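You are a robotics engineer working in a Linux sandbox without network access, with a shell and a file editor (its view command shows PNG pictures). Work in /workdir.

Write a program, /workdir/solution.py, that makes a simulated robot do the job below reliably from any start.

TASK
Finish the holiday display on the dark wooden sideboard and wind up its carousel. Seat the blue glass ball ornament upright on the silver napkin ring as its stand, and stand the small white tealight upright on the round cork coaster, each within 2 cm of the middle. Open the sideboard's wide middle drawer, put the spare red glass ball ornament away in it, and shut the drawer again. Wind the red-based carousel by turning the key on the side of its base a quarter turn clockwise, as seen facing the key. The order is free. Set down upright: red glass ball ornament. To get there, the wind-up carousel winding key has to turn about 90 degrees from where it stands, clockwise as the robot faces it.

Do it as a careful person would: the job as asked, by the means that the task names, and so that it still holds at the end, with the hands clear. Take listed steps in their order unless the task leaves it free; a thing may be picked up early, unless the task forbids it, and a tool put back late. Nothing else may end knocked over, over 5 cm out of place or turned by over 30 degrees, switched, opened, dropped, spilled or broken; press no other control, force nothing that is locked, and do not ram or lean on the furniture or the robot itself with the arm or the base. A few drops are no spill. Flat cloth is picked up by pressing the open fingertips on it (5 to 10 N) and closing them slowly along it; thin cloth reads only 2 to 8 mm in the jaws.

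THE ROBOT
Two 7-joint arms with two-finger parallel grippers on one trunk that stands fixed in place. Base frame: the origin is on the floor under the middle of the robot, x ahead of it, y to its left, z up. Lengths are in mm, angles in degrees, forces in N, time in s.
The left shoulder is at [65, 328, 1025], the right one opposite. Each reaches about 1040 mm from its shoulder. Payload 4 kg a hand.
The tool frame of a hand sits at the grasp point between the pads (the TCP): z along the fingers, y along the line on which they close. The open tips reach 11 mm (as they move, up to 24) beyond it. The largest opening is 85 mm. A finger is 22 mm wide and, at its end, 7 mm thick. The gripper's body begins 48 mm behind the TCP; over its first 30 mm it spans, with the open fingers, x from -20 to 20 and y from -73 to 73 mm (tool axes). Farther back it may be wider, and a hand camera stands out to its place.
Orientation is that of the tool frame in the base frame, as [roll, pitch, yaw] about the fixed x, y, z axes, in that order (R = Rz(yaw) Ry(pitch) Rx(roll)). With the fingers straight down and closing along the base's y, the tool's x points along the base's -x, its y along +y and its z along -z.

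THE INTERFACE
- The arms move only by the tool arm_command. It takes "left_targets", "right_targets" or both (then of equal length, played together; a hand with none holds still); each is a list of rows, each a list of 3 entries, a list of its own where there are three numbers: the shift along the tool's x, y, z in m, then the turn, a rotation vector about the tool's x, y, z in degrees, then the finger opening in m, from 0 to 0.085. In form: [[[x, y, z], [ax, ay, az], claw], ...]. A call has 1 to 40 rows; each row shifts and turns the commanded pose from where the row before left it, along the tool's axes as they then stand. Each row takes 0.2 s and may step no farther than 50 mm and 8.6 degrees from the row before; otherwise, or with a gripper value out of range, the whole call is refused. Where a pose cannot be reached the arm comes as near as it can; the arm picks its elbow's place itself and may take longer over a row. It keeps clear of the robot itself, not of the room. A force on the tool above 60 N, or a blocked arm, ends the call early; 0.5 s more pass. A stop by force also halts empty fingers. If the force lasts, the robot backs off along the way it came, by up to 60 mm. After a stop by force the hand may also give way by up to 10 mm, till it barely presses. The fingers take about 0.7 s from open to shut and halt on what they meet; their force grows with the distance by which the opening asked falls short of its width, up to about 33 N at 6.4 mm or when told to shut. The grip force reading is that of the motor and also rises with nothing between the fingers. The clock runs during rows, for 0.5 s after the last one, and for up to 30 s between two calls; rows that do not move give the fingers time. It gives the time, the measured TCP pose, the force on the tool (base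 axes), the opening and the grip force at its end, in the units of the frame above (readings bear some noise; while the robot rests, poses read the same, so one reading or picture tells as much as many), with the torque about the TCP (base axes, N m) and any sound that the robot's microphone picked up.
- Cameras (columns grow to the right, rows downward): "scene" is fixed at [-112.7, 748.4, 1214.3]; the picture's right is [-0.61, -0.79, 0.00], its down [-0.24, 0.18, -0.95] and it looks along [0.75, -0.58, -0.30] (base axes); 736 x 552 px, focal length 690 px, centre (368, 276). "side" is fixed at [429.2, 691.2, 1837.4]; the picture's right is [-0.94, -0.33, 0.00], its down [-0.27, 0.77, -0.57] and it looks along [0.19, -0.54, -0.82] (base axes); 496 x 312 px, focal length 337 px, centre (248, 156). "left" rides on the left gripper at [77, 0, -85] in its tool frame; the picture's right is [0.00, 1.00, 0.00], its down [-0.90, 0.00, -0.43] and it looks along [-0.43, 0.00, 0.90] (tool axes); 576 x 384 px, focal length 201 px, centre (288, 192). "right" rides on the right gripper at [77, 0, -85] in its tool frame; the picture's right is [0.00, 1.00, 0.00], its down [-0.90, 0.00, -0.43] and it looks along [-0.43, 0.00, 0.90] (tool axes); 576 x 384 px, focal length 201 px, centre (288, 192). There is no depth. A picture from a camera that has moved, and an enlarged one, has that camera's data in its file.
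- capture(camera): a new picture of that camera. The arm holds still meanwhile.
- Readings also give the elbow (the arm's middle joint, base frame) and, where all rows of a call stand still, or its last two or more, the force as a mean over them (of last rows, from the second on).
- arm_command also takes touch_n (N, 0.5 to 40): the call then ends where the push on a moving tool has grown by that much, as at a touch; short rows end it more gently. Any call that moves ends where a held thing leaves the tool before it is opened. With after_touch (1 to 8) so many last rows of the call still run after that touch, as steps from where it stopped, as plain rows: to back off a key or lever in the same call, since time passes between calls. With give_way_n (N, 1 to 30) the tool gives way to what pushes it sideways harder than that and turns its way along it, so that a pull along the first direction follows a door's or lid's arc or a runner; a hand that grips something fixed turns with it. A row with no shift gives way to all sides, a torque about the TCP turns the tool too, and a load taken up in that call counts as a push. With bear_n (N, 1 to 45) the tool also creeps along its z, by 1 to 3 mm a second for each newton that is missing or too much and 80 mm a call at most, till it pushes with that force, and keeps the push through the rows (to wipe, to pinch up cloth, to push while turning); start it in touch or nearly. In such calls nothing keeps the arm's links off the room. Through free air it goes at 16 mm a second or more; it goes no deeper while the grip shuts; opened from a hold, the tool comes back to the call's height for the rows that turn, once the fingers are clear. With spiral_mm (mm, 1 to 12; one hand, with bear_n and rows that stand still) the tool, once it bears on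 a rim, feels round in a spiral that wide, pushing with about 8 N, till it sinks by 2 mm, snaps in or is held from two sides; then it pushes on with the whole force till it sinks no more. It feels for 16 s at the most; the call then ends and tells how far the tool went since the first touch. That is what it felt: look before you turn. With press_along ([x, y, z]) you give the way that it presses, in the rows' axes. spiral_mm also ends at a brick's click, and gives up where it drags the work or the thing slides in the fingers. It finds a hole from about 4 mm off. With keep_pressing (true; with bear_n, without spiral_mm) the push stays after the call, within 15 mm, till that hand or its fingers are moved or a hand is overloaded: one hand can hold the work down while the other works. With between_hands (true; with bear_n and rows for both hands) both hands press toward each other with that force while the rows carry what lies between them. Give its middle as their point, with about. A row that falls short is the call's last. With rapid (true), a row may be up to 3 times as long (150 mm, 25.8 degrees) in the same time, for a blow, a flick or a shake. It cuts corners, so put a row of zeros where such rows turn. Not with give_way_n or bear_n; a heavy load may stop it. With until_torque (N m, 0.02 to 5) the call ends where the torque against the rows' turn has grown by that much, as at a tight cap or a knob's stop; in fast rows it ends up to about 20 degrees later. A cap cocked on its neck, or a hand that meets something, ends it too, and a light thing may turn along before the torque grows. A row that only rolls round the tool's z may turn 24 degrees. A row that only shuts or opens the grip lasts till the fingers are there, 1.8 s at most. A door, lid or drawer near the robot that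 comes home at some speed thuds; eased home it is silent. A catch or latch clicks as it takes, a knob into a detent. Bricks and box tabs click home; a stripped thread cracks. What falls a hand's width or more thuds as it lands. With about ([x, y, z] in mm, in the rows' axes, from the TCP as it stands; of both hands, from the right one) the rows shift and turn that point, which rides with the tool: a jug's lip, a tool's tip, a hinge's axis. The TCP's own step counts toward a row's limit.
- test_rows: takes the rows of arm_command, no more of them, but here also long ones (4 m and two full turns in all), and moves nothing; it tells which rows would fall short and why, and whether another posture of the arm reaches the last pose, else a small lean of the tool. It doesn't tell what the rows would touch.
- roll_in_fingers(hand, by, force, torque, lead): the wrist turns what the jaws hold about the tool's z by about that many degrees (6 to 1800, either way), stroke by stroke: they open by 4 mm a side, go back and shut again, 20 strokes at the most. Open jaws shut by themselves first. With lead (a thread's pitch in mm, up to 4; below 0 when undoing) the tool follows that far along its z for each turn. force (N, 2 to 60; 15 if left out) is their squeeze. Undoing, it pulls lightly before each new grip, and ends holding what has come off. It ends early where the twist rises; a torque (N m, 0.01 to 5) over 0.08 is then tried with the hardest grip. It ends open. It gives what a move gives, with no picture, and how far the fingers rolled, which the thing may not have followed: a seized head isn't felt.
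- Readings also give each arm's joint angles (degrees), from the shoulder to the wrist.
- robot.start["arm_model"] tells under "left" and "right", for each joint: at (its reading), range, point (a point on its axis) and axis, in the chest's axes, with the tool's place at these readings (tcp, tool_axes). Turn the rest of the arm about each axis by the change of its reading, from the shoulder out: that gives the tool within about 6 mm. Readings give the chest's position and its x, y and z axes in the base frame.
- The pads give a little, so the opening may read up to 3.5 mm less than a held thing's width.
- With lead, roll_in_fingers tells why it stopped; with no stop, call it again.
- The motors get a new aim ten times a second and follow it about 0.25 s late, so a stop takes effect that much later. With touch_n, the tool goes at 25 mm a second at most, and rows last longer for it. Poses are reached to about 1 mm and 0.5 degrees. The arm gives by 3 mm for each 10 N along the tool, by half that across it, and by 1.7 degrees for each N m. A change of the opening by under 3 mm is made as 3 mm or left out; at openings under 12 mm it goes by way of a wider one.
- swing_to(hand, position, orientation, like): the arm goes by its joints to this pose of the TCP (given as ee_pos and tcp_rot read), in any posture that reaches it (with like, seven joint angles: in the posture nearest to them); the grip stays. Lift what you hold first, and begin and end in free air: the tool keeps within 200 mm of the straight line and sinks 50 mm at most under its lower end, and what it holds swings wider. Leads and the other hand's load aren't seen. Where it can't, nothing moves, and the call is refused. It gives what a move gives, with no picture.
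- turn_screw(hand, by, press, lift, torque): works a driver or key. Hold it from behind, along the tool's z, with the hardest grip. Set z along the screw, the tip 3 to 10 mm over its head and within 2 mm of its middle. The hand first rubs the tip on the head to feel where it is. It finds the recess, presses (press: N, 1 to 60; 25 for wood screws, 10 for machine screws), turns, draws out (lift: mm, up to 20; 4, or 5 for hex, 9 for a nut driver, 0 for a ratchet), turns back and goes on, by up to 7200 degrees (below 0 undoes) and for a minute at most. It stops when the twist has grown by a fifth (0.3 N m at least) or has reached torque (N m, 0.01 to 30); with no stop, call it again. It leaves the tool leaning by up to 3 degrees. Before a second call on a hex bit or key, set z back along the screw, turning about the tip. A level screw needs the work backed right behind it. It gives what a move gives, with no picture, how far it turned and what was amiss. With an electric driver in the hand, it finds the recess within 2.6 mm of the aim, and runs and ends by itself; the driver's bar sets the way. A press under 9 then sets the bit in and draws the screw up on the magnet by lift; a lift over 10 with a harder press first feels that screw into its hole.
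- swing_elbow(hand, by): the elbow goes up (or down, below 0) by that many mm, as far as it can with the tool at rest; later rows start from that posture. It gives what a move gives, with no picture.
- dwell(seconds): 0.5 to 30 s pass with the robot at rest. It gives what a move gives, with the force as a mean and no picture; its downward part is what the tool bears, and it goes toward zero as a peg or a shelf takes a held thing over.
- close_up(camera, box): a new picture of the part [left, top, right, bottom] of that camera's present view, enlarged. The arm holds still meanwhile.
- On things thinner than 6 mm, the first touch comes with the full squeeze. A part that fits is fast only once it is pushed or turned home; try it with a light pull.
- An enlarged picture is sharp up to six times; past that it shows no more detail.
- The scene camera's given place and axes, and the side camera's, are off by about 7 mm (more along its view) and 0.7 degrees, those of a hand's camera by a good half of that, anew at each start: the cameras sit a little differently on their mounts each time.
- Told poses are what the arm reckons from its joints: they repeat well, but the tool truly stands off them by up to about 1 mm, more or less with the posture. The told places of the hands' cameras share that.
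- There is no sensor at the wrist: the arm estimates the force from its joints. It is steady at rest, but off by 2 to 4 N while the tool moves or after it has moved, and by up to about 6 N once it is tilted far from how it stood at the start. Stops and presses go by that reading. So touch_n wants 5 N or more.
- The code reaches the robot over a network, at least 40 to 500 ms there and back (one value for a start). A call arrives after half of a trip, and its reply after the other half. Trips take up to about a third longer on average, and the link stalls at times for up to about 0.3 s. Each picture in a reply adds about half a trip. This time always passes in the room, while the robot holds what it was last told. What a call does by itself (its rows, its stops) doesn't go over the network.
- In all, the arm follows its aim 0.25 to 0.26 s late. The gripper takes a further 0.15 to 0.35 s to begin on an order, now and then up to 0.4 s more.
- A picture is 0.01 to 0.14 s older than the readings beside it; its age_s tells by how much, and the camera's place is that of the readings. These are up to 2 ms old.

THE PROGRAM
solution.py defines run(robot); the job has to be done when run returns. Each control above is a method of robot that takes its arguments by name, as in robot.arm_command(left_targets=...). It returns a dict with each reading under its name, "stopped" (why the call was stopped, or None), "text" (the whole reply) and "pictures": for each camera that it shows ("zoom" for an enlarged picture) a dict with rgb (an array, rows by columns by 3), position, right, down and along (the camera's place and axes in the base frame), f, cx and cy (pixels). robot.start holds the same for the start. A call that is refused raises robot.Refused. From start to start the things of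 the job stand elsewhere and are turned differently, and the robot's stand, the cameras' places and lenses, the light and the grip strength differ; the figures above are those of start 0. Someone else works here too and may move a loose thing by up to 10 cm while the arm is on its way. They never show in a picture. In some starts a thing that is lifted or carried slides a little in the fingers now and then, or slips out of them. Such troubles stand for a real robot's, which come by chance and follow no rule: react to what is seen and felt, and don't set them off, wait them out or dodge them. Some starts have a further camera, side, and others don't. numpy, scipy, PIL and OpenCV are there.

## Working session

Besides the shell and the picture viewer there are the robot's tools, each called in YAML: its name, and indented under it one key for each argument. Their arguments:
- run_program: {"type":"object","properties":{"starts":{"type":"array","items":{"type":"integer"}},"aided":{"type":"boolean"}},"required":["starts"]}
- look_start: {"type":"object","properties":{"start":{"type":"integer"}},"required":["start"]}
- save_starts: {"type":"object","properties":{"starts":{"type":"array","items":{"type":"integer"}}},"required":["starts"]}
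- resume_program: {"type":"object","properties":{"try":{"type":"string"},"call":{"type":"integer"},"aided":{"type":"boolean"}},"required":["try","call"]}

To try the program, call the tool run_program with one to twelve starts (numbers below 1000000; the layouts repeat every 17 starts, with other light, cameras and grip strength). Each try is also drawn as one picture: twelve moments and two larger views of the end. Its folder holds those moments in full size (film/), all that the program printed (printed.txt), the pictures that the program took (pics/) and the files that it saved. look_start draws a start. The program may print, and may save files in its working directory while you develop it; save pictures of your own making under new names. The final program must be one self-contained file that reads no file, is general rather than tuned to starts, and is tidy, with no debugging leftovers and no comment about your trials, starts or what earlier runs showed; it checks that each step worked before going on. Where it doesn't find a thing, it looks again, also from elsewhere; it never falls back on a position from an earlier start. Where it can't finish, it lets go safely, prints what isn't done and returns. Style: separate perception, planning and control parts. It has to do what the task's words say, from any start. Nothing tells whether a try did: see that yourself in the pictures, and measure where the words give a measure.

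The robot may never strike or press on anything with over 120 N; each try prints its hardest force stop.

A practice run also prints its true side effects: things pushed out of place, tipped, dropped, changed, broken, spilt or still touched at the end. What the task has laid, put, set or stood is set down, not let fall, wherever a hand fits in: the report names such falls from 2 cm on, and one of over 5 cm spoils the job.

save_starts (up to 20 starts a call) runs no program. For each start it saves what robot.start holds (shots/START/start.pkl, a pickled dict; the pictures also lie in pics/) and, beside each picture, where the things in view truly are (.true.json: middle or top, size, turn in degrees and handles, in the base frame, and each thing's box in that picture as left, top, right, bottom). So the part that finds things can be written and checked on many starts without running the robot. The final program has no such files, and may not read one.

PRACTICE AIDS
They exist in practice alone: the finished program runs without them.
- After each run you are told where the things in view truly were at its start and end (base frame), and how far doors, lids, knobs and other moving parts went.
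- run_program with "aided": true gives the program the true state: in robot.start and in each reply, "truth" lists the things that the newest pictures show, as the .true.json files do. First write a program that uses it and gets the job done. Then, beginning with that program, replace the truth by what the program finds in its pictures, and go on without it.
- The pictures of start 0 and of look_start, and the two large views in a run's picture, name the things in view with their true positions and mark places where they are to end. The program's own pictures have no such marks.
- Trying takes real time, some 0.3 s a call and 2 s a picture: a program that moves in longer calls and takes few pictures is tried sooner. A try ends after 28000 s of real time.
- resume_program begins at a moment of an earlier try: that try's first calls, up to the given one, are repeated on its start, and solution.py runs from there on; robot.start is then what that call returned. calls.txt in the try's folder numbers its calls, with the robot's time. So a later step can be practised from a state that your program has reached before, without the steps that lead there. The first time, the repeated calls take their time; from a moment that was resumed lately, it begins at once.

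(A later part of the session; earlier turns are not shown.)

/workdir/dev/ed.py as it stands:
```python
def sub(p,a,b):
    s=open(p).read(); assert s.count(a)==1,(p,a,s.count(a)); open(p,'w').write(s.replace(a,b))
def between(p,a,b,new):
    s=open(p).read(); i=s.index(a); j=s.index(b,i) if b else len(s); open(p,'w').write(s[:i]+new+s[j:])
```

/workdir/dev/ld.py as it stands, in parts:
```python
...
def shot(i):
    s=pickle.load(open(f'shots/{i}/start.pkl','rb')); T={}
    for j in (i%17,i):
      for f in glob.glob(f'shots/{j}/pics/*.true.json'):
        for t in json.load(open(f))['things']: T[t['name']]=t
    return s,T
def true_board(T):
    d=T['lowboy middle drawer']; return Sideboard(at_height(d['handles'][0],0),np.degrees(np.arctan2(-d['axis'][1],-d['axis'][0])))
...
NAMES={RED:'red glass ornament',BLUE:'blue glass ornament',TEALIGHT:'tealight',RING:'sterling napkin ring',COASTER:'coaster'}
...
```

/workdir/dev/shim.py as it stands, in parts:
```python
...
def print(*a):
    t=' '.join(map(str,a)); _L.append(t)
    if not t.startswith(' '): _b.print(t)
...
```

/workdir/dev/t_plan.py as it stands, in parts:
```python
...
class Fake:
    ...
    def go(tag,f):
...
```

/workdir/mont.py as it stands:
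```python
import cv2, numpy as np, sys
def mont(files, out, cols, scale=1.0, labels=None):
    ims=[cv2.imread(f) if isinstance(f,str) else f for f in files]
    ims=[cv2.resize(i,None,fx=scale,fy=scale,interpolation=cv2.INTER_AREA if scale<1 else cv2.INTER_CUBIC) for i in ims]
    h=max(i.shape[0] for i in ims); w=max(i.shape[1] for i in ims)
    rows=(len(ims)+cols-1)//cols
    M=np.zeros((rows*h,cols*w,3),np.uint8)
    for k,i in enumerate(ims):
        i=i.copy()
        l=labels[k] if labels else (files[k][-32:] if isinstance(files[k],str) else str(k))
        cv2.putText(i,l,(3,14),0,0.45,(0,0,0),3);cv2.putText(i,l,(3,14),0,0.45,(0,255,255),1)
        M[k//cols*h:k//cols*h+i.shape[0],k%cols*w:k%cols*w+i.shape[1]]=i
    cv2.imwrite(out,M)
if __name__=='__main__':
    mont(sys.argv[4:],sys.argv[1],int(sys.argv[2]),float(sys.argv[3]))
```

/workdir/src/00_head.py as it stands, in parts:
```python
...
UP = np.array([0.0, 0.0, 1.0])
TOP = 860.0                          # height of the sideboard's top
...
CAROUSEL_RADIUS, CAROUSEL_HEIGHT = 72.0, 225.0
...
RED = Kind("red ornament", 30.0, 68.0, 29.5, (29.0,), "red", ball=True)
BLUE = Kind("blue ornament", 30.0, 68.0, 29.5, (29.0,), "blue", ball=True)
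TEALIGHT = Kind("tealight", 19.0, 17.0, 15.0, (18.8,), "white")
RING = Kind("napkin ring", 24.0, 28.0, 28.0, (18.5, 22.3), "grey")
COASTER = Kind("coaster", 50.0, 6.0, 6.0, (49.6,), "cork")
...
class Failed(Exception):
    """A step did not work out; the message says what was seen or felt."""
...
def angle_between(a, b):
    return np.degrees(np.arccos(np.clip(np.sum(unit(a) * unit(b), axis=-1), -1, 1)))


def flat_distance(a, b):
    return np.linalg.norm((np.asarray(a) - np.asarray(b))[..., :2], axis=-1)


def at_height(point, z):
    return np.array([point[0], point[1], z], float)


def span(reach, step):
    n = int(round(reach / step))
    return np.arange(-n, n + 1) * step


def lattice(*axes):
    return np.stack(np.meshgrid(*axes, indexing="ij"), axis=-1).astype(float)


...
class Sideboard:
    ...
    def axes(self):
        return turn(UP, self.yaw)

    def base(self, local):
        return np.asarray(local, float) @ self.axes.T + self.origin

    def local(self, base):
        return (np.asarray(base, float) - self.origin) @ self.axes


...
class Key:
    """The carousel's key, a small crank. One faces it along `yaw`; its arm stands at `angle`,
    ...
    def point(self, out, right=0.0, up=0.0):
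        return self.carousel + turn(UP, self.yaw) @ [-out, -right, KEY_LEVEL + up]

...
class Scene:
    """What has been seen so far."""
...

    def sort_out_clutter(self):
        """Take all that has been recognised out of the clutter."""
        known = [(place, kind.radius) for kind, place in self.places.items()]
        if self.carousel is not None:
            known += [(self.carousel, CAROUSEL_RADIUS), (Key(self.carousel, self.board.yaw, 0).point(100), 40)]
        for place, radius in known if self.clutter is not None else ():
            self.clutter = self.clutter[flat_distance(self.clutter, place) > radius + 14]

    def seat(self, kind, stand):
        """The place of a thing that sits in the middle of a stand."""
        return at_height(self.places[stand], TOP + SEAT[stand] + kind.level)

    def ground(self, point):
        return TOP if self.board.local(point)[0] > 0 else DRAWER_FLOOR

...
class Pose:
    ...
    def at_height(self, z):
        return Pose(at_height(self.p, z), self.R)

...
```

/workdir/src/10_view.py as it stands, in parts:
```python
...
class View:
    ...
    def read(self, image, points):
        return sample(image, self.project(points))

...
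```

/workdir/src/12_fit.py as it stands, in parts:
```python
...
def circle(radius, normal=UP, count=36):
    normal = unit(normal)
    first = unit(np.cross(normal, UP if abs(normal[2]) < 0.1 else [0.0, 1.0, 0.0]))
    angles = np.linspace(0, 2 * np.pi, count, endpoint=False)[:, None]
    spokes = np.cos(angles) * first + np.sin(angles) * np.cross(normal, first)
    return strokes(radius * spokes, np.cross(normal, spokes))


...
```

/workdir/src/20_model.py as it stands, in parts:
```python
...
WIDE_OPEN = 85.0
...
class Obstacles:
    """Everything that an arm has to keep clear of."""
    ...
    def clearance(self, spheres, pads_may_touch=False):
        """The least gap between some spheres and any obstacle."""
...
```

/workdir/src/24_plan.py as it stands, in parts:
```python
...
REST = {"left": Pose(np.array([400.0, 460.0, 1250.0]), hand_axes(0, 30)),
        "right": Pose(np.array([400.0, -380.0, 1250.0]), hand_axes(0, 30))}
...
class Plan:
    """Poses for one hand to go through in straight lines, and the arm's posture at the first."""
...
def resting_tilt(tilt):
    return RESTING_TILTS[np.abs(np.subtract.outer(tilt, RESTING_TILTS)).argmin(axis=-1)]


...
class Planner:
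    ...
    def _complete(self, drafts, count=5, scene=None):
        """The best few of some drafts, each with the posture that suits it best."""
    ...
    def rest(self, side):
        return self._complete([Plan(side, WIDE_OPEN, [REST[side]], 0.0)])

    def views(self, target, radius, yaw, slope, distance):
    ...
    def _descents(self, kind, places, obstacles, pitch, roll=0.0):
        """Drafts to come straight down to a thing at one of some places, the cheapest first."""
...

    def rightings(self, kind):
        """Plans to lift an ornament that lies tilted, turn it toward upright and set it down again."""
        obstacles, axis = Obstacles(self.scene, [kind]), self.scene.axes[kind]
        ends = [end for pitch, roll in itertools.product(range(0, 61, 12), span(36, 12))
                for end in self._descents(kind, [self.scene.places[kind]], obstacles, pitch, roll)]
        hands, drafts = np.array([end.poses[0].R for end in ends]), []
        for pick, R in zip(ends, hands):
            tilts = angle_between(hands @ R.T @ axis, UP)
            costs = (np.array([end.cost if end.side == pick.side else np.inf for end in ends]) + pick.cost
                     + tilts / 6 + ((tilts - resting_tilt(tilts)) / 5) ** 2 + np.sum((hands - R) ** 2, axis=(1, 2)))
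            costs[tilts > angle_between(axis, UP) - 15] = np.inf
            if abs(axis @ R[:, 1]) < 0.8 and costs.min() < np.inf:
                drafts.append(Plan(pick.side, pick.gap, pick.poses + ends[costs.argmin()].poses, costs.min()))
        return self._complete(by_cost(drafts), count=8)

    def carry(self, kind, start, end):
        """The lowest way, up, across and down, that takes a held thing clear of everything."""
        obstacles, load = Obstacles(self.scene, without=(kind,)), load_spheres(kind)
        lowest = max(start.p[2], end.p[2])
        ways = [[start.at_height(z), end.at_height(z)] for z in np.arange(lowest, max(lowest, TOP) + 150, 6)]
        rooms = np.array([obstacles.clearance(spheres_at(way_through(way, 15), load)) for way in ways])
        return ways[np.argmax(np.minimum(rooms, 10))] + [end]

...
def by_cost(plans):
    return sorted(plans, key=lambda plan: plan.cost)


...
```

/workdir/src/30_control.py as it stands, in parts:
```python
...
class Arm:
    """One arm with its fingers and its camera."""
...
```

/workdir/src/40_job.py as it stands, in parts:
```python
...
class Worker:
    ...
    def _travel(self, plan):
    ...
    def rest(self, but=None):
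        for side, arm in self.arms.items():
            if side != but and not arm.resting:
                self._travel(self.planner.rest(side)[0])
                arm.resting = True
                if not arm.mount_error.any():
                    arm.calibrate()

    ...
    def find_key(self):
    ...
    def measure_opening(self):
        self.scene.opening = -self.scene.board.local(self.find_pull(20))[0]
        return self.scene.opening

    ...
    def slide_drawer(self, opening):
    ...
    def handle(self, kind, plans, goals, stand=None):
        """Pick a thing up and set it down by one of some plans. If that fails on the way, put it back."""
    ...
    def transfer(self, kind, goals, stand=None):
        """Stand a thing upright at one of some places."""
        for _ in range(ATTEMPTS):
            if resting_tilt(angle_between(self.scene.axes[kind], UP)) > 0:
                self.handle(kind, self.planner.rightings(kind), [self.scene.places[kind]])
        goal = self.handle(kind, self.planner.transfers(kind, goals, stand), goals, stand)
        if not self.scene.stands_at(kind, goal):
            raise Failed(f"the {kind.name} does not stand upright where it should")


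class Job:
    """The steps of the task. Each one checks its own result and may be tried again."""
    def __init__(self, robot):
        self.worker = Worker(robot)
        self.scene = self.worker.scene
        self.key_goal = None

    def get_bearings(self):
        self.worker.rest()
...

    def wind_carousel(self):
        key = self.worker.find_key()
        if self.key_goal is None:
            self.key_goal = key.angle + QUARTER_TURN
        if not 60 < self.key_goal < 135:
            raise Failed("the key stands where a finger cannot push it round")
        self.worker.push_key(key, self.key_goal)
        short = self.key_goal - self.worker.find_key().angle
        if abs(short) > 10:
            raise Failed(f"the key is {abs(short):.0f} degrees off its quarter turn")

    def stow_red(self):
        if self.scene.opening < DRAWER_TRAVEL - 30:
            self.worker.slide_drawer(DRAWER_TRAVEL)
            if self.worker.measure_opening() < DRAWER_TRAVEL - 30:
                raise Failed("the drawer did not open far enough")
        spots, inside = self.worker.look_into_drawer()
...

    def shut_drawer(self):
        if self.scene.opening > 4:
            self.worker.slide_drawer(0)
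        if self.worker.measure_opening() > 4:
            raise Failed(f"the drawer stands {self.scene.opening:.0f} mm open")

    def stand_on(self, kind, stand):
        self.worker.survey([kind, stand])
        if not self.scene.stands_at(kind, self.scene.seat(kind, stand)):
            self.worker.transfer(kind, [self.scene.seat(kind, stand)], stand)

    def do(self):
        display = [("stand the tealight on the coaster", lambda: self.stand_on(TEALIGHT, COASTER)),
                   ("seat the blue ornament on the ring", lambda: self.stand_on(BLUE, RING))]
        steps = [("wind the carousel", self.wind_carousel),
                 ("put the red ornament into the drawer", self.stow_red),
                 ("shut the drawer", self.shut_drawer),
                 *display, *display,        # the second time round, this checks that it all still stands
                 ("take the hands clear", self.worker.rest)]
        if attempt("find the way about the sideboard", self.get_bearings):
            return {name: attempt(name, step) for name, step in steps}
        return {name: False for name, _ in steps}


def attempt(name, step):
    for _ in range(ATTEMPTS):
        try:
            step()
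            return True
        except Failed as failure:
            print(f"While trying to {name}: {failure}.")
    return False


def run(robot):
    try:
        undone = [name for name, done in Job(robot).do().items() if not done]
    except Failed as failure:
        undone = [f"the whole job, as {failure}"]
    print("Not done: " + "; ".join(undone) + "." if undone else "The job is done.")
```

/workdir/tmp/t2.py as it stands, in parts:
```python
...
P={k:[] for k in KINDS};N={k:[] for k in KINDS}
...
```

```bash
cd /workdir && cat dev/build.sh dev/ld.py dev/shim.py dev/t_right.py dev/t_plan.py dev/x_tilt.py dev/show.py; ls runs
```

```text
#!/bin/bash
cd /workdir
python3 - "$@" <<'P'
import glob,sys
s='\n\n\n'.join(open(f).read().strip('\n') for f in sorted(glob.glob('src/*.py')))+'\n'
for f in sys.argv[1:]: s+=open(f).read()
open('solution.py','w').write(s); compile(s,'s','exec'); print(s.count('\n'),'lines')
P
import glob, json, pickle, sys, time, os
sys.path.insert(0,'/workdir')
exec(''.join(open(f).read() for f in sorted(glob.glob('/workdir/src/*.py'))))
from mont import mont
np.set_printoptions(precision=1,suppress=True,linewidth=170)
def shot(i):
    s=pickle.load(open(f'shots/{i}/start.pkl','rb')); T={}
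    for j in (i%17,i):
      for f in glob.glob(f'shots/{j}/pics/*.true.json'):
        for t in json.load(open(f))['things']: T[t['name']]=t
    return s,T
def true_board(T):
    d=T['lowboy middle drawer']; return Sideboard(at_height(d['handles'][0],0),np.degrees(np.arctan2(-d['axis'][1],-d['axis'][0])))
SHOTS=sorted(int(os.path.basename(d)) for d in glob.glob('shots/*'))
def pic(f):
    f=f.replace('.png','');c=json.load(open(f+'.json')); c['rgb']=cv2.imread(f+'.png')[:,:,::-1].copy(); return c
def dataset():
    for d in sorted(glob.glob('runs/006_*'),key=lambda d:int(d.split('start')[1])):
        J=json.load(open(d+'/log.json')); fs=sorted(glob.glob(d+'/pics/*.png')); fs=[f for f in fs if '/000_' not in f]
        for e,f in zip(J['log'],fs): e['file']=f
        yield int(d.split('start')[1]),J['seen'],J['log']
def draw(view,outl,im=None,col=(0,255,0)):
    if im is None: im=view.rgb[:,:,::-1].copy()
    for p in view.project(outl[:,0] if outl.ndim==3 else outl):
        if np.abs(p).max()<5000: cv2.circle(im,tuple(((p-.5)*16).round().astype(int).tolist()),12,col,-1,cv2.LINE_AA,4)
    return im
def calibrated():
    for i,S,L in dataset():
        for e in L:
            v=View(pic(e['file'])); P=Pose(*map(np.array,e['pose']))
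            if e['tag']=='fingers': x,sc=find_mount_error(v,P,e['gap'])
            v.position+=P.R@x[:3]; v.axes=P.R@turn(x[3:],1)@P.R.T@v.axes; e['view']=v; e['P']=P
            if 'wide' in e['tag']: v.hidden[222:]=1
        yield i,S,L
NAMES={RED:'red glass ornament',BLUE:'blue glass ornament',TEALIGHT:'tealight',RING:'sterling napkin ring',COASTER:'coaster'}
def replay(d):
    S=pickle.load(open(d+'/log.pkl','rb'))
    fs=[f for f in sorted(glob.glob(d+'/pics/*.png'),key=lambda f:int(os.path.basename(f).split('_')[0])) if '/000_' not in f]
    fs=fs[len(fs)-len(S['views']):] if len(fs)>=len(S['views']) else fs[2:]
    for n,(e,f) in enumerate(zip(S['views'],fs),1):
        v=View(pic(f)); v.position,v.axes=e['position'],e['axes']; e['P']=Pose(*e['pose'])
        assert abs(v.f-e['f'])<1,(f,v.f,e['f'])
        v.hide_behind(spheres_at([e['P']],hand_spheres(e.get('realgap',e['gap']))))
        e['view'],e['file'],e['n']=v,f,n
    return S

# ---------------- development shim
import json as _json, traceback as _tb, pickle as _pk
np.set_printoptions(precision=1,suppress=True,linewidth=200)
_N={RED:'red glass ornament',BLUE:'blue glass ornament',TEALIGHT:'tealight',RING:'sterling napkin ring',COASTER:'coaster'}
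_S=dict(T={},views=[],t=0)
import builtins as _b
_L=[]
def print(*a):
    t=' '.join(map(str,a)); _L.append(t)
    if not t.startswith(' '): _b.print(t)
def _truth(r):
    t=r.get('truth')
    if t is not None and r.get('pictures'):
        if isinstance(t,dict): t=t['things']
        _S['T']={x['name']:x for x in t}
def _wrap(owner,name,after):
    f=getattr(owner,name) if not isinstance(owner,dict) else owner[name]
    def g(*a,**k):
        r=f(*a,**k); after(r,*a,**k); return r
    if isinstance(owner,dict): owner[name]=g
    else: setattr(owner,name,g)
def _call(r,arm,control,**k):
    _S['t']=r['time']
    if control in('capture','close_up'): _truth(r); return
    o={x:y for x,y in k.items() if x in('touch_n','give_way_n')}
    extra=f" dq {np.abs(arm.joints-k['like']).max():.0f}" if control=='swing_to' else f" rows {len(k[arm.side+'_targets'])} {o or ''}"
    snd={x:y for x,y in r.items() if 'sound' in x and y}
    print(f"  {r['time']:.0f} {arm.side[0]} {control[:5]}{extra} p{arm.pose.p} q{arm.joints.round().astype(int)} F{arm._read('wrist_force')} g{arm._read('finger_gap')}/{arm.squeeze}",(r['stopped'] or '')[:110],snd or '')
    for x in snd: arm.reading[x]=None
_wrap(Arm,'_call',_call)
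def _look(v,arm,*a,**k):
    _S['views'].append(dict(t=_S['t'],side=arm.side,position=v.position,axes=v.axes,f=v.f,centre=v.centre,pose=(arm.pose.p,arm.pose.R),gap=arm.gap,realgap=arm.opening,load=arm.load and arm.load.name,args=a,truth=_S['T'],by=[f.name for f in _tb.extract_stack()[-7:-2]]))
_wrap(Arm,'look',_look)
def _sight(r,view,kind,near,reach,*a):
    if _tb.extract_stack()[-3].name!='recognise': return
    t=_S['T'].get(_N[kind]); print(f"   #{len(_S['views'])} sight {kind.name} {r.place} s{r.score:.2f}", f"err{(r.place-t['centre'])[:2]} tilt {t['tilt']} foot {t['foot_top_z'][0]}" if t else '')
_wrap(globals(),'sight',_sight)
_wrap(globals(),'find_axis',lambda r,*a:print('     cap',None if r is None else f'{angle_between(r,UP):.0f}'))
def _tk():
    t=_S['T'].get('wind-up carousel winding key'); return (t['pivot'],t['now']) if t else ''
_wrap(globals(),'fit_key',lambda r,*a:print(f"   #{len(_S['views'])} key {r[0].point(70)} a{r[0].angle:.1f} s{r[1]:.2f}",_tk()))
def _tp():
    t=_S['T'].get('lowboy middle drawer'); return (t['handles'],t['now']) if t else ''
_wrap(globals(),'find_pull',lambda r,*a:print(f"   #{len(_S['views'])} pull {r.place} s{r.score:.2f}",_tp()))
_wrap(globals(),'sight_carousel',lambda r,*a:print(f"   carousel {r.place} s{r.score:.2f}"))
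_wrap(globals(),'find_mount_error',lambda r,*a:print(f"   mount {r[0]} s{r[1]:.2f}"))
_wrap(globals(),'find_sideboard',lambda r,*a:print(f"   board {r[0].origin} {r[0].yaw} s{r[1]:.2f}"))
_wrap(globals(),'find_bare_floor',lambda r,*a:print(f"   #{len(_S['views'])} bare {len(r)}"))
_wrap(globals(),'find_clutter',lambda r,*a:(_S.update(clutter=r),print(f"   clutter {len(r)}")))
for _n in('pulls','key_pushes','transfers','rightings','deliveries'):
    _wrap(Planner,_n,lambda r,*a,_n=_n,**k:print(' PLAN',_n,[(p.side[0],round(float(p.cost),1)) for p in r[:4]],*([r[0].poses[0].R[:,2]*100,r[0].poses[-1].R[:,2]*100] if r else [])))
_wrap(Arm,'can_follow',lambda r,*a:r or print('  CANNOT FOLLOW'))
_run=run
def run(robot):
    try: _run(robot)
    except Exception: print(_tb.format_exc())
    finally:
        with open('log.pkl','wb') as f: _pk.dump(_S,f)
        with open('log.txt','w') as f: f.write('\n'.join(_L)+'\n')
from ld import *
class Fake:
    Refused=KeyError
    def __init__(s,start): s.start=start
for i in map(int,sys.argv[1:]):
    s,T=shot(i); b=true_board(T); r=Fake(s); arms={h:Arm(r,h) for h in('left','right')}
    sc=Scene(b); P=Planner(sc,arms)
    sc.places={k:at_height(T[n]['centre'],TOP+k.level) for k,n in NAMES.items()}; sc.carousel=b.base([135,-495,TOP])
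    sc.clutter=pickle.load(open(f'runs/010_start{i}/log.pkl','rb'))['clutter']; sc.sort_out_clutter()
    for tag,k in (('red',RED),('blue',BLUE),('drawer',RED)):
        sc.opening=240 if k is RED else 0
        if tag=='drawer': sc.places[k]=b.base([-95,-140,752.5])
        out=[];t=time.time();n=0
        for tilt,az in [(37,0),(37,90),(37,180),(37,270),(135,20),(135,110),(111,200),(73,300)]:
            sc.axes[k]=turn(UP,az+b.yaw)@turn([0,1,0],tilt)@UP; seq=[tilt]
            for _ in range(5):
                pl=P.rightings(k); n+=1
                if not pl: seq.append('X'); break
                sc.axes[k]=pl[0].poses[-1].R@pl[0].poses[0].R.T@sc.axes[k]; seq.append(round(angle_between(sc.axes[k],UP)))
                if seq[-1]<18: break
            out.append('>'.join(map(str,seq)))
        print(i,tag,b.local(sc.places[k])[:2].round(),*out,f'{(time.time()-t)/n:.1f}s')
from ld import *
class Fake:
    Refused=KeyError
    def __init__(s,start): s.start=start
def desc(pl,b):
    if not pl: return 'NONE'
    p=pl[0]; e=lambda P:(Rotation.from_matrix(b.axes.T@P.R@turn(UP,180)).as_euler('ZYZ',degrees=True)*[1,-1,1]+[0,180,0]).round().astype(int)
    return f"{p.side[0]} c{p.cost:.1f} {e(p.poses[0])}"+(f"{e(p.poses[-1])}" if len(p.poses)==6 else '')+f" q{p.posture.round().astype(int)}"
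LIM=float(sys.argv[1])
for i in map(int,sys.argv[2:]):
    s,T=shot(i); b=true_board(T); r=Fake(s); arms={h:Arm(r,h) for h in('left','right')}
    sc=Scene(b); P=Planner(sc,arms); print('==',i,b.origin)
    def go(tag,f):
        t=time.time(); pl=f(); t=time.time()-t
        if not pl: print(tag,'NONE'); return
        p=pl[0]; a=arms[p.side]
        for o in arms.values():
            if o is not a and not o.resting and tag!='rest': go('rest',lambda:P.rest(o.side))
        t2=time.time()
        try: ro=P.route(a,p.posture)
        except Failed: ro=None
        t2=time.time()-t2
        q=a.limb.follow(p.posture,way_through(p.poses))
        if (tag in('key','open','shut','red','tea','blue') and (p.cost>LIM)) or ro is None or len(ro)>4: print(f'{tag:7s}',desc(pl,b),'route',None if ro is None else len(ro),'dq',round(np.abs(p.posture-a.joints).max()),'q6min',round(np.abs(q[:,5]).min()),f'{t:.1f}+{t2:.1f}s')
        a.reading={**a.reading,p.side+'_joint angles':q[-1]}; a.resting=tag=='rest'; a.gap=p.gap
    go('rest',lambda:P.rest('left')); go('rest',lambda:P.rest('right'))
    go('vpull',lambda:P.views(b.base(PULL),60,b.yaw,38,210))
    y=b.local(np.zeros(3))[1]+190
    over=lambda:go('over',lambda:P.views(b.base([190,y,TOP]),200,b.yaw,60,420))
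    over()
    sc.places={k:at_height(T[n]['centre'],TOP+k.level) for k,n in NAMES.items()}; sc.carousel=b.base([135,-495,TOP]); sc.clutter=b.base(lattice([300.],span(500,10),np.arange(860,1000,10)).reshape(-1,3))
    key=Key(sc.carousel,b.yaw,0)
    go('vkey',lambda:P.views(key.point(95),55,b.yaw,45,200)); go('key',lambda:P.key_pushes(key,90))
    a=arms['right']; a.reading['right_joint angles']=a.limb.follow(a.joints,[a.limb.forward(a.joints)[0].shifted(z*UP) for z in(20,40,70)])[-1]
    go('open',lambda:P.pulls(240)); sc.opening=240
    go('vpull',lambda:P.views(b.base(PULL-[240,0,0]),60,b.yaw,38,210))
    go('vdraw',lambda:P.views(b.base([-108,0,723]),90,b.yaw,85,400)); over()
    go('red',lambda:P.transfers(RED,[b.base([x,y,723+29.5]) for x in(-90,-105) for y in(-160,-180)])); del sc.places[RED]
    go('shut',lambda:P.pulls(0)); sc.opening=0
    go('tea',lambda:P.transfers(TEALIGHT,[at_height(sc.places[COASTER],TOP+21)],COASTER)); sc.places[TEALIGHT]=at_height(sc.places[COASTER],TOP+21)
    go('blue',lambda:P.transfers(BLUE,[at_height(sc.places[RING],TOP+55.5)],RING))

def run(robot):
    job=Job(robot); w=job.worker; S=w.scene; w.rest(); w.survey(KINDS); w.map_top()
    rng=np.random.default_rng(int(S.places[RED][0]))
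    for kind in (RED,BLUE):
        for k in range(5):
          try:
            d=w.planner._descents(kind,[S.places[kind]],58,Obstacles(S,[kind]))
            arm,(_,pick,_)=w.begin(w.planner._complete(d))
            try:
                w.pick_up(arm,kind,pick.R)
                by=rng.uniform(28,42)
                arm.move([arm.pose.shifted(14*UP)])
                arm.move([Pose(arm.pose.p,turn(UP,rng.uniform(-25,25))@turn(pick.R[:,1],-by)@arm.pose.R)])
                w.lower(arm)
            finally: w.let_go(arm,kind)
            robot.dwell(seconds=1.5); w.still_there(arm,kind)
            print(kind.name,round(by),_S['T'][_N[kind]])
            w.survey([kind])
          except Failed as f:
            print(f); w.survey([kind])
exec(open('dev/ld.py').read())
S=replay(sys.argv[1]); 
os.system(f'python3 mont.py tmp/a.png 3 0.8 '+' '.join(S['views'][int(n)-1]['file'] for n in sys.argv[2:]))
002_start0
003_start0
004_start0
006_start10
006_start11
006_start13
006_start2
006_start3
006_start4
006_start5
006_start8
006_start9
007_start0
007_start9
008_start0
008_start8
008_start9
009_start8
010_start1
010_start11
010_start2
010_start3
010_start4
010_start5
010_start8
010_start9
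011_start0
011_start6
011_start7
```

```bash
cd /workdir && (timeout 550 python3 dev/t_right.py 1 2 4 > tmp/r1.txt 2>&1 & timeout 550 python3 dev/t_right.py 9 11 5 > tmp/r2.txt 2>&1; wait; cat tmp/r1.txt tmp/r2.txt)
```

```text
1 red [189. -57.] 37>13 37>3 37>13 37>8 135>112>88>69>45>29 135>113>98>74>50>33 111>87>69>45>28>6 73>51>33>4 1.0s
1 blue [ 178. -269.] 37>14 37>7 37>14 37>8 135>111>87>66>43>23 135>111>88>70>49>31 111>90>67>44>26>6 73>51>33>10 1.0s
1 drawer [ -95. -140.] 37>1 37>1 37>6 37>1 135>111>70>35>2 135>76>38>4 111>70>36>4 73>37>1 1.4s
2 red [ 210. -162.] 37>X 37>22>6 37>22>6 37>14 135>120>104>89>74>59 135>120>104>82>67>51 111>96>80>65>50>35 73>58>43>27>12 0.9s
2 blue [ 230. -293.] 37>X 37>20>4 37>X 37>16 135>119>102>X 135>116>100>84>X 111>96>79>63>44>28 73>57>41>X 0.6s
2 drawer [ -95. -140.] 37>1 37>1 37>6 37>1 135>111>70>35>2 135>76>38>4 111>70>36>4 73>37>1 1.4s
4 red [ 234. -241.] 37>13 37>15 37>14 37>2 135>112>88>64>41>24 135>117>102>85>65>44 111>81>63>40>24>3 73>44>27>5 1.0s
4 blue [ 144. -347.] 37>6 37>12 37>14 37>9 135>115>83>61>39>2 135>115>81>46>10 111>83>67>42>25>6 73>40>10 1.2s
4 drawer [ -95. -140.] 37>1 37>1 37>6 37>1 135>111>70>35>2 135>76>38>4 111>70>36>1 73>37>1 1.6s
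9 red [117. -16.] 37>2 37>1 37>1 37>1 135>115>81>66>39>5 135>113>78>42>6 111>77>42>6 73>44>8 1.1s
9 blue [ 168. -250.] 37>1 37>1 37>1 37>1 135>111>76>40>4 135>111>78>42>7 111>75>39>3 73>38>4 1.1s
9 drawer [ -95. -140.] 37>1 37>6 37>6 37>3 135>113>72>38>4 135>111>75>39>4 111>75>40>4 73>38>2 1.7s
11 red [165. -27.] 37>13 37>10 37>13 37>11 135>111>87>69>45>28 135>113>98>75>51>33 111>87>69>46>30>11 73>44>27>4 0.9s
11 blue [244. -44.] 37>X 37>X 37>X 37>X 135>X 135>X 111>X 73>X 0.4s
11 drawer [ -95. -140.] 37>1 37>1 37>6 37>1 135>111>70>35>2 135>76>38>4 111>70>36>4 73>37>1 1.3s
5 red [171.  54.] 37>12 37>2 37>7 37>7 135>111>73>34>5 135>115>78>44>29>8 111>73>41>26>3 73>40>25>1 1.0s
5 blue [ 234. -220.] 37>22>6 37>22>6 37>22>6 37>22>7 135>120>105>89>74>59 135>120>104>89>74>58 111>96>80>65>50>35 73>58>42>27>12 1.0s
5 drawer [ -95. -140.] 37>1 37>1 37>6 37>1 135>111>70>35>2 135>76>38>4 111>70>36>4 73>37>1 1.5s
```

```bash
cd /workdir && cat dev/ed.py && python3 - <<'P'
exec(open('dev/ed.py').read())
p='src/24_plan.py'
between(p,'    def rightings(self, kind):','    def carry(self, kind, start, end):','''    def turning_spots(self, kind):
        """Where an ornament lies, and the roomiest spot on the top in front of that."""
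        board, place = self.scene.board, self.scene.places[kind]
        if self.scene.ground(place) < TOP:
            return [place]
        obstacles = Obstacles(self.scene, [kind])
        spots = board.base(lattice([65.0], board.local(place)[1] + span(200, 20), [TOP + kind.level]).reshape(-1, 3))
        around = np.concatenate([circle(radius, UP, 12)[:, 0] for radius in (20, 45, 70)]) - 14 * UP
        return [place, max(spots, key=lambda spot: np.mean([obstacles.clearance(np.array([[*(spot + offset), 0]]))
                                                            for offset in around]) - flat_distance(spot, place) / 1000)]

    def rightings(self, kind, spots):
        """Plans to lift an ornament that lies tilted, turn it toward upright and set it down on one of some spots."""
        def ends(places):
            return [end for pitch, roll in itertools.product(range(0, 61, 10), span(36, 12))
                    for end in self._descents(kind, places, obstacles, pitch, roll)]

        obstacles, axis, drafts = Obstacles(self.scene, [kind]), self.scene.axes[kind], []
        picks, puts = ends([self.scene.places[kind]]), ends(spots)
        hands = np.array([put.poses[0].R for put in puts])
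        for pick in picks:
            R = pick.poses[0].R
            tilts = angle_between(hands @ R.T @ axis, UP)
            costs = (np.array([put.cost if put.side == pick.side else np.inf for put in puts]) + pick.cost
                     + tilts / 6 + ((tilts - resting_tilt(tilts)) / 5) ** 2 + np.sum((hands - R) ** 2, axis=(1, 2)))
            costs[tilts > angle_between(axis, UP) - 15] = np.inf
            if abs(axis @ R[:, 1]) < 0.8 and costs.min() < np.inf:
                drafts.append(Plan(pick.side, pick.gap, pick.poses + puts[costs.argmin()].poses, costs.min()))
        return self._complete(by_cost(drafts), count=8)

''')
sub('src/40_job.py','''                self.handle(kind, self.planner.rightings(kind), [self.scene.places[kind]])
''','''                spots = self.planner.turning_spots(kind)
                self.handle(kind, self.planner.rightings(kind, spots), spots)
''')
P
grep -n "def carry" -B3 -A3 src/24_plan.py
```

```text
def sub(p,a,b):
    s=open(p).read(); assert s.count(a)==1,(p,a,s.count(a)); open(p,'w').write(s.replace(a,b))
def between(p,a,b,new):
    s=open(p).read(); i=s.index(a); j=s.index(b,i) if b else len(s); open(p,'w').write(s[:i]+new+s[j:])
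209-                drafts.append(Plan(pick.side, pick.gap, pick.poses + puts[costs.argmin()].poses, costs.min()))
210-        return self._complete(by_cost(drafts), count=8)
211-
212:    def carry(self, kind, start, end):
213-        """The lowest way, up, across and down, that takes a held thing clear of everything."""
214-        obstacles, load = Obstacles(self.scene, without=(kind,)), load_spheres(kind)
215-        lowest = max(start.p[2], end.p[2])
```

```bash
cd /workdir && python3 - <<'P'
exec(open('dev/ed.py').read())
between('src/00_head.py','    def sort_out_clutter(self):','    def seat(self','''    def room_at(self, points, but=None):
        """Flat distance from each of some points to the nearest thing that has been recognised."""
        known = [(place, kind.radius) for kind, place in self.places.items() if kind is not but]
        if self.carousel is not None:
            known += [(self.carousel, CAROUSEL_RADIUS), (Key(self.carousel, self.board.yaw, 0).point(100), 40)]
        return functools.reduce(np.minimum, (flat_distance(points, place) - radius for place, radius in known),
                                np.full(len(points), np.inf))

    def sort_out_clutter(self):
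        if self.clutter is not None:
            self.clutter = self.clutter[self.room_at(self.clutter) > 14]

''')
between('src/24_plan.py','    def turning_spots(self, kind):','    def rightings(','''    def turning_spots(self, kind):
        """Where an ornament lies and, if that is on the top, a roomy spot near the front edge."""
        board, place = self.scene.board, self.scene.places[kind]
        spots = board.base(lattice([65.0], board.local(place)[1] + span(200, 20), [TOP + kind.level]).reshape(-1, 3))
        rooms = np.minimum(self.scene.room_at(spots, but=kind), Obstacles(self.scene).clutter.query(spots)[0])
        best = np.argmax(np.minimum(rooms, 120) - flat_distance(spots, place) / 10)
        return [place] + [spots[best]] * bool(self.scene.ground(place) == TOP and rooms[best] > 2 * kind.radius)

''')
sub('dev/t_right.py','''        out=[];t=time.time();n=0
''','''        out=[];t=time.time();n=0;home=sc.places[k]
''')
sub('dev/t_right.py','''seq=[tilt]
''','''seq=[tilt]; sc.places[k]=home
''')
sub('dev/t_right.py','''pl=P.rightings(k); n+=1
                if not pl: seq.append('X'); break
''','''pl=P.rightings(k,P.turning_spots(k)); n+=1
                if not pl: seq.append('X'); break
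                sc.places[k]=pl[0].poses[4].p+1.5*UP
''')
sub('dev/t_right.py','''        print(i,tag,''','''        sc.places[k]=home
        print(i,tag,''')
sub('dev/t_right.py',",('drawer',RED)","")
P
(timeout 550 python3 dev/t_right.py 1 2 4 > tmp/r1.txt 2>&1 & timeout 550 python3 dev/t_right.py 9 11 5 > tmp/r2.txt 2>&1; wait; cat tmp/r1.txt tmp/r2.txt)
```

```text
1 red [189. -57.] 37>7 37>6 37>3 37>10 135>115>75>35>5 135>110>72>35>5 111>71>32>2 73>48>2 2.8s
1 blue [ 178. -269.] 37>22>3 37>22>5 37>22>5 37>10 135>115>99>79>64>44 135>115>97>77>61>43 111>95>77>62>46>30 73>56>41>23>7 1.9s
2 red [ 210. -162.] 37>21>1 37>11 37>3 37>22>4 135>114>75>36>7 135>110>72>35>5 111>73>34>4 73>51>34>4 2.1s
2 blue [ 230. -293.] 37>X 37>10 37>7 37>16 135>119>80>40>1 135>108>71>41>1 111>76>37>4 73>57>37>3 2.2s
4 red [ 234. -241.] 37>17 37>11 37>3 37>11 135>116>70>35>5 135>108>71>35>5 111>73>34>4 73>47>3 2.5s
4 blue [ 144. -347.] 37>9 37>8 37>5 37>3 135>119>103>76>60>44 135>119>101>75>44>28 111>78>61>37>8 73>43>26>7 1.9s
9 red [117. -16.] 37>6 37>7 37>3 37>3 135>110>70>34>4 135>110>72>35>5 111>76>36>4 73>41>11 3.1s
9 blue [ 168. -250.] 37>3 37>7 37>7 37>3 135>106>77>37>3 135>113>76>38>3 111>76>37>5 73>34>4 2.6s
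11 red [165. -27.] 37>7 37>11 37>3 37>11 135>115>76>36>6 135>110>72>33>4 111>72>33>3 73>40>5 2.3s
11 blue [244. -44.] 37>X 37>X 37>X 37>X 135>X 135>X 111>X 73>X 1.6s
5 red [171.  54.] 37>3 37>7 37>8 37>7 135>115>76>36>4 135>115>73>35>5 111>76>37>4 73>43>4 2.2s
5 blue [ 234. -220.] 37>21>X 37>11 37>3 37>22>2 135>113>96>75>37>4 135>108>71>35>5 111>72>33>3 73>51>35>5 2.2s
```

```bash
cd /workdir && cat > dev/t_dbg2.py <<'P'
from ld import *
class Fake:
    Refused=KeyError
    def __init__(s,start): s.start=start
for i in map(int,sys.argv[1:]):
    s,T=shot(i); b=true_board(T); r=Fake(s); arms={h:Arm(r,h) for h in('left','right')}
    sc=Scene(b); P=Planner(sc,arms)
    sc.places={k:at_height(T[n]['centre'],TOP+k.level) for k,n in NAMES.items()}; sc.carousel=b.base([135,-495,TOP])
    sc.clutter=pickle.load(open(f'runs/010_start{i}/log.pkl','rb'))['clutter']; sc.sort_out_clutter()
    print(i,{k.name:b.local(v)[:2].round() for k,v in sc.places.items()}, 'robot at',b.local(np.zeros(3)))
    ob=Obstacles(sc,[BLUE])
    for sp in P.turning_spots(BLUE):
      print('spot',b.local(sp))
      for pitch in range(0,71,5):
        print(pitch,[ (lambda d:f"{len(d)}/{d[0].cost:.1f}{d[0].side[0]}" if d else '-')(P._descents(BLUE,[sp],ob,pitch,roll)) for roll in span(36,12)])
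P
python3 dev/t_dbg2.py 11 1; grep PLAN runs/010_start11/log.txt
```

```text
11 {'red ornament': array([165., -27.]), 'blue ornament': array([244., -44.]), 'tealight': array([ 228., -203.]), 'napkin ring': array([ 109., -283.]), 'coaster': array([  61., -152.])} robot at [-735. -275.    0.]
spot [244.  -44.  889.5]
0 ['-', '-', '-', '-', '-', '-', '-']
5 ['-', '-', '-', '-', '-', '-', '-']
10 ['-', '-', '-', '-', '-', '-', '-']
15 ['-', '-', '-', '-', '-', '-', '-']
20 ['-', '-', '-', '-', '-', '-', '-']
25 ['-', '-', '-', '-', '-', '-', '-']
30 ['-', '-', '-', '-', '-', '-', '-']
35 ['-', '-', '-', '-', '-', '-', '-']
40 ['-', '-', '-', '-', '-', '-', '-']
45 ['-', '-', '-', '-', '-', '-', '-']
50 ['-', '-', '-', '-', '-', '-', '-']
55 ['-', '-', '-', '-', '-', '-', '-']
60 ['-', '-', '-', '-', '-', '-', '-']
65 ['-', '-', '-', '-', '-', '-', '-']
70 ['-', '-', '-', '-', '-', '-', '-']
spot [ 65.   36.  889.5]
0 ['-', '-', '-', '-', '-', '-', '-']
5 ['-', '-', '-', '-', '-', '-', '-']
10 ['-', '-', '-', '-', '-', '-', '-']
15 ['8/8.9l', '8/7.8l', '8/6.6l', '8/1.7l', '8/6.6l', '8/7.8l', '8/8.9l']
20 ['11/9.4l', '11/7.7l', '11/6.1l', '11/0.5l', '11/6.1l', '11/7.7l', '11/9.4l']
25 ['13/10.5l', '13/8.4l', '13/6.2l', '13/0.0l', '13/6.2l', '13/8.4l', '13/10.5l']
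30 ['-', '13/9.4l', '13/6.7l', '13/0.0l', '13/6.7l', '13/9.4l', '-']
35 ['-', '14/10.4l', '14/7.1l', '14/0.0l', '14/7.1l', '14/10.4l', '-']
40 ['-', '14/11.3l', '14/7.5l', '14/0.0l', '14/7.5l', '14/11.3l', '-']
45 ['-', '-', '15/7.8l', '15/0.0l', '15/7.8l', '-', '-']
50 ['-', '-', '15/8.0l', '15/0.0l', '15/8.0l', '-', '-']
55 ['-', '-', '15/8.1l', '15/0.0l', '15/8.1l', '-', '-']
60 ['-', '-', '16/8.1l', '17/0.0l', '17/8.1l', '-', '-']
65 ['-', '-', '17/8.0l', '17/0.0l', '18/8.0l', '-', '-']
70 ['-', '-', '18/7.8l', '19/0.2l', '20/7.8l', '-', '-']
1 {'red ornament': array([189., -57.]), 'blue ornament': array([ 178., -269.]), 'tealight': array([157.,  54.]), 'napkin ring': array([  74., -310.]), 'coaster': array([  57., -165.])} robot at [-685. -275.    0.]
spot [ 178.  -269.   889.5]
0 ['-', '-', '-', '-', '-', '-', '-']
5 ['-', '-', '-', '-', '-', '-', '-']
10 ['-', '-', '-', '-', '-', '-', '-']
15 ['-', '-', '-', '-', '-', '-', '-']
20 ['-', '-', '-', '-', '-', '-', '-']
25 ['-', '-', '-', '-', '-', '-', '-']
30 ['-', '-', '-', '-', '-', '-', '-']
35 ['-', '5/12.9l', '5/9.7l', '5/2.5l', '5/9.7l', '5/12.9l', '-']
40 ['-', '11/12.4l', '11/8.6l', '11/1.1l', '11/8.6l', '11/12.4l', '-']
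45 ['-', '-', '13/8.1l', '13/0.3l', '13/8.1l', '-', '-']
50 ['-', '-', '15/8.0l', '15/0.0l', '15/8.0l', '-', '-']
55 ['-', '-', '16/8.1l', '16/0.6l', '16/8.1l', '-', '-']
60 ['-', '-', '10/8.1l', '11/1.7l', '11/8.1l', '-', '-']
65 ['-', '-', '9/8.0l', '9/4.2l', '7/8.2l', '-', '-']
70 ['-', '-', '7/7.9l', '6/8.5l', '3/8.5l', '-', '-']
 PLAN key_pushes [('l', 1.0), ('l', 1.1), ('r', 1.6), ('r', 1.7)] [ 86.6  -1.5 -50. ] [ 86.6  -1.5 -50. ]
 PLAN pulls [('l', 1.2), ('l', 1.4), ('l', 1.5), ('l', 1.7)] [ 75.1  63.  -19.8] [ 75.1  63.  -19.8]
 PLAN transfers [('l', 4.6), ('l', 4.6), ('l', 4.8), ('l', 4.8)] [ 66.  -25.3 -70.7] [ 11.1 -69.8 -70.7]
 PLAN pulls [('l', 1.4), ('l', 1.6), ('l', 1.6), ('l', 1.7)] [ 75.1  63.  -19.8] [ 75.1  63.  -19.8]
 PLAN transfers [('l', 3.1), ('l', 3.1), ('l', 3.5), ('l', 3.6)] [ 80.4 -15.6 -57.4] [ 80.4 -15.6 -57.4]
 PLAN transfers [('l', 2.6), ('l', 2.9), ('l', 2.9), ('l', 2.9)] [ 81.9  -1.4 -57.4] [ 81.9  -1.4 -57.4]
```

```bash
cd /workdir && python3 - <<'P'
exec(open('dev/ed.py').read())
p='src/40_job.py'
sub(p,'''                self._travel(self.planner.rest(side)[0])
''','''                self._travel(self.planner.rest(side))
''')
sub('src/24_plan.py','''        return self._complete([Plan(side, WIDE_OPEN, [REST[side]], 0.0)])
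''','''        for plan in self._complete([Plan(side, WIDE_OPEN, [REST[side]], 0.0)]):
            return plan
        raise Failed(f"the {side} arm has no room to rest")
''')
sub('dev/t_plan.py',"go('rest',lambda:P.rest('left')); go('rest',lambda:P.rest('right'))","go('rest',lambda:[P.rest('left')]); go('rest',lambda:[P.rest('right')])")
sub('dev/t_plan.py',"lambda:P.rest(o.side)","lambda:[P.rest(o.side)]")
sub('src/24_plan.py','range(0, 61, 10), span(36, 12)','range(0, 71, 7), span(36, 12)')
sub(p,'''        self.key_goal = None

''','''        self.key_goal, self.wound = None, False

''')
sub(p,'''    def wind_carousel(self):
        key = self.worker.find_key()
''','''    def wind_carousel(self):
        if self.wound:
            return
        key = self.worker.find_key()
''')
sub(p,'''degrees off its quarter turn")

    def stow_red(self):
''','''degrees off its quarter turn")
        self.wound = True

    def stow_red(self):
        if RED not in self.worker.on_top:
            return
''')
between(p,'    def shut_drawer(self):','    def stand_on(','''    def shut_drawer(self):
        if self.scene.opening > 4:
            self.worker.slide_drawer(0)
        if self.worker.measure_opening() > 4:
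            raise Failed(f"the drawer stands {self.scene.opening:.0f} mm open")

''')
between(p,'    def do(self):','def attempt(','''    def do(self):
        """Go through the steps twice: the second round checks that all still holds, and makes up for
        what could not be done in the first. Gives the steps that are not done."""
        steps = {"wind the carousel": self.wind_carousel,
                 "put the red ornament into the drawer": self.stow_red,
                 "shut the drawer": self.shut_drawer,
                 "stand the tealight on the coaster": lambda: self.stand_on(TEALIGHT, COASTER),
                 "seat the blue ornament on the ring": lambda: self.stand_on(BLUE, RING)}
        undone = list(steps)
        if attempt("find the way about the sideboard", self.get_bearings):
            for _ in range(2):
                undone = [name for name, step in steps.items() if not attempt(name, step)]
        return undone + ["take the hands clear"] * (not attempt("take the hands clear", self.worker.rest))


''')
sub(p,'''        undone = [name for name, done in Job(robot).do().items() if not done]
''','''        undone = Job(robot).do()
''')
P
dev/build.sh dev/shim.py; timeout 500 python3 dev/t_plan.py 7 0 2 6 7 10 12 13 14 15 16
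```

```text
1657 lines
== 0 [685. 375.   0.]
== 2 [735. 275.   0.]
== 6 [635. 325.   0.]
== 7 [735. 275.   0.]
== 10 [685. 375.   0.]
== 12 [685. 275.   0.]
open    r c0.6 [ 21  76 -85][ 21  76 -85] q[ 68  57   0  91 122  57 -68] route None dq 81 q6min 48 0.6+0.7s
== 13 [635. 325.   0.]
== 14 [635. 325.   0.]
== 15 [685. 275.   0.]
open    r c0.6 [ 21  76 -85][ 21  76 -85] q[ 68  57   0  91 122  57 -68] route None dq 81 q6min 48 0.6+0.7s
== 16 [685. 275.   0.]
open    r c0.6 [ 21  76 -85][ 21  76 -85] q[ 68  57   0  91 122  57 -68] route None dq 81 q6min 48 0.6+0.7s
```

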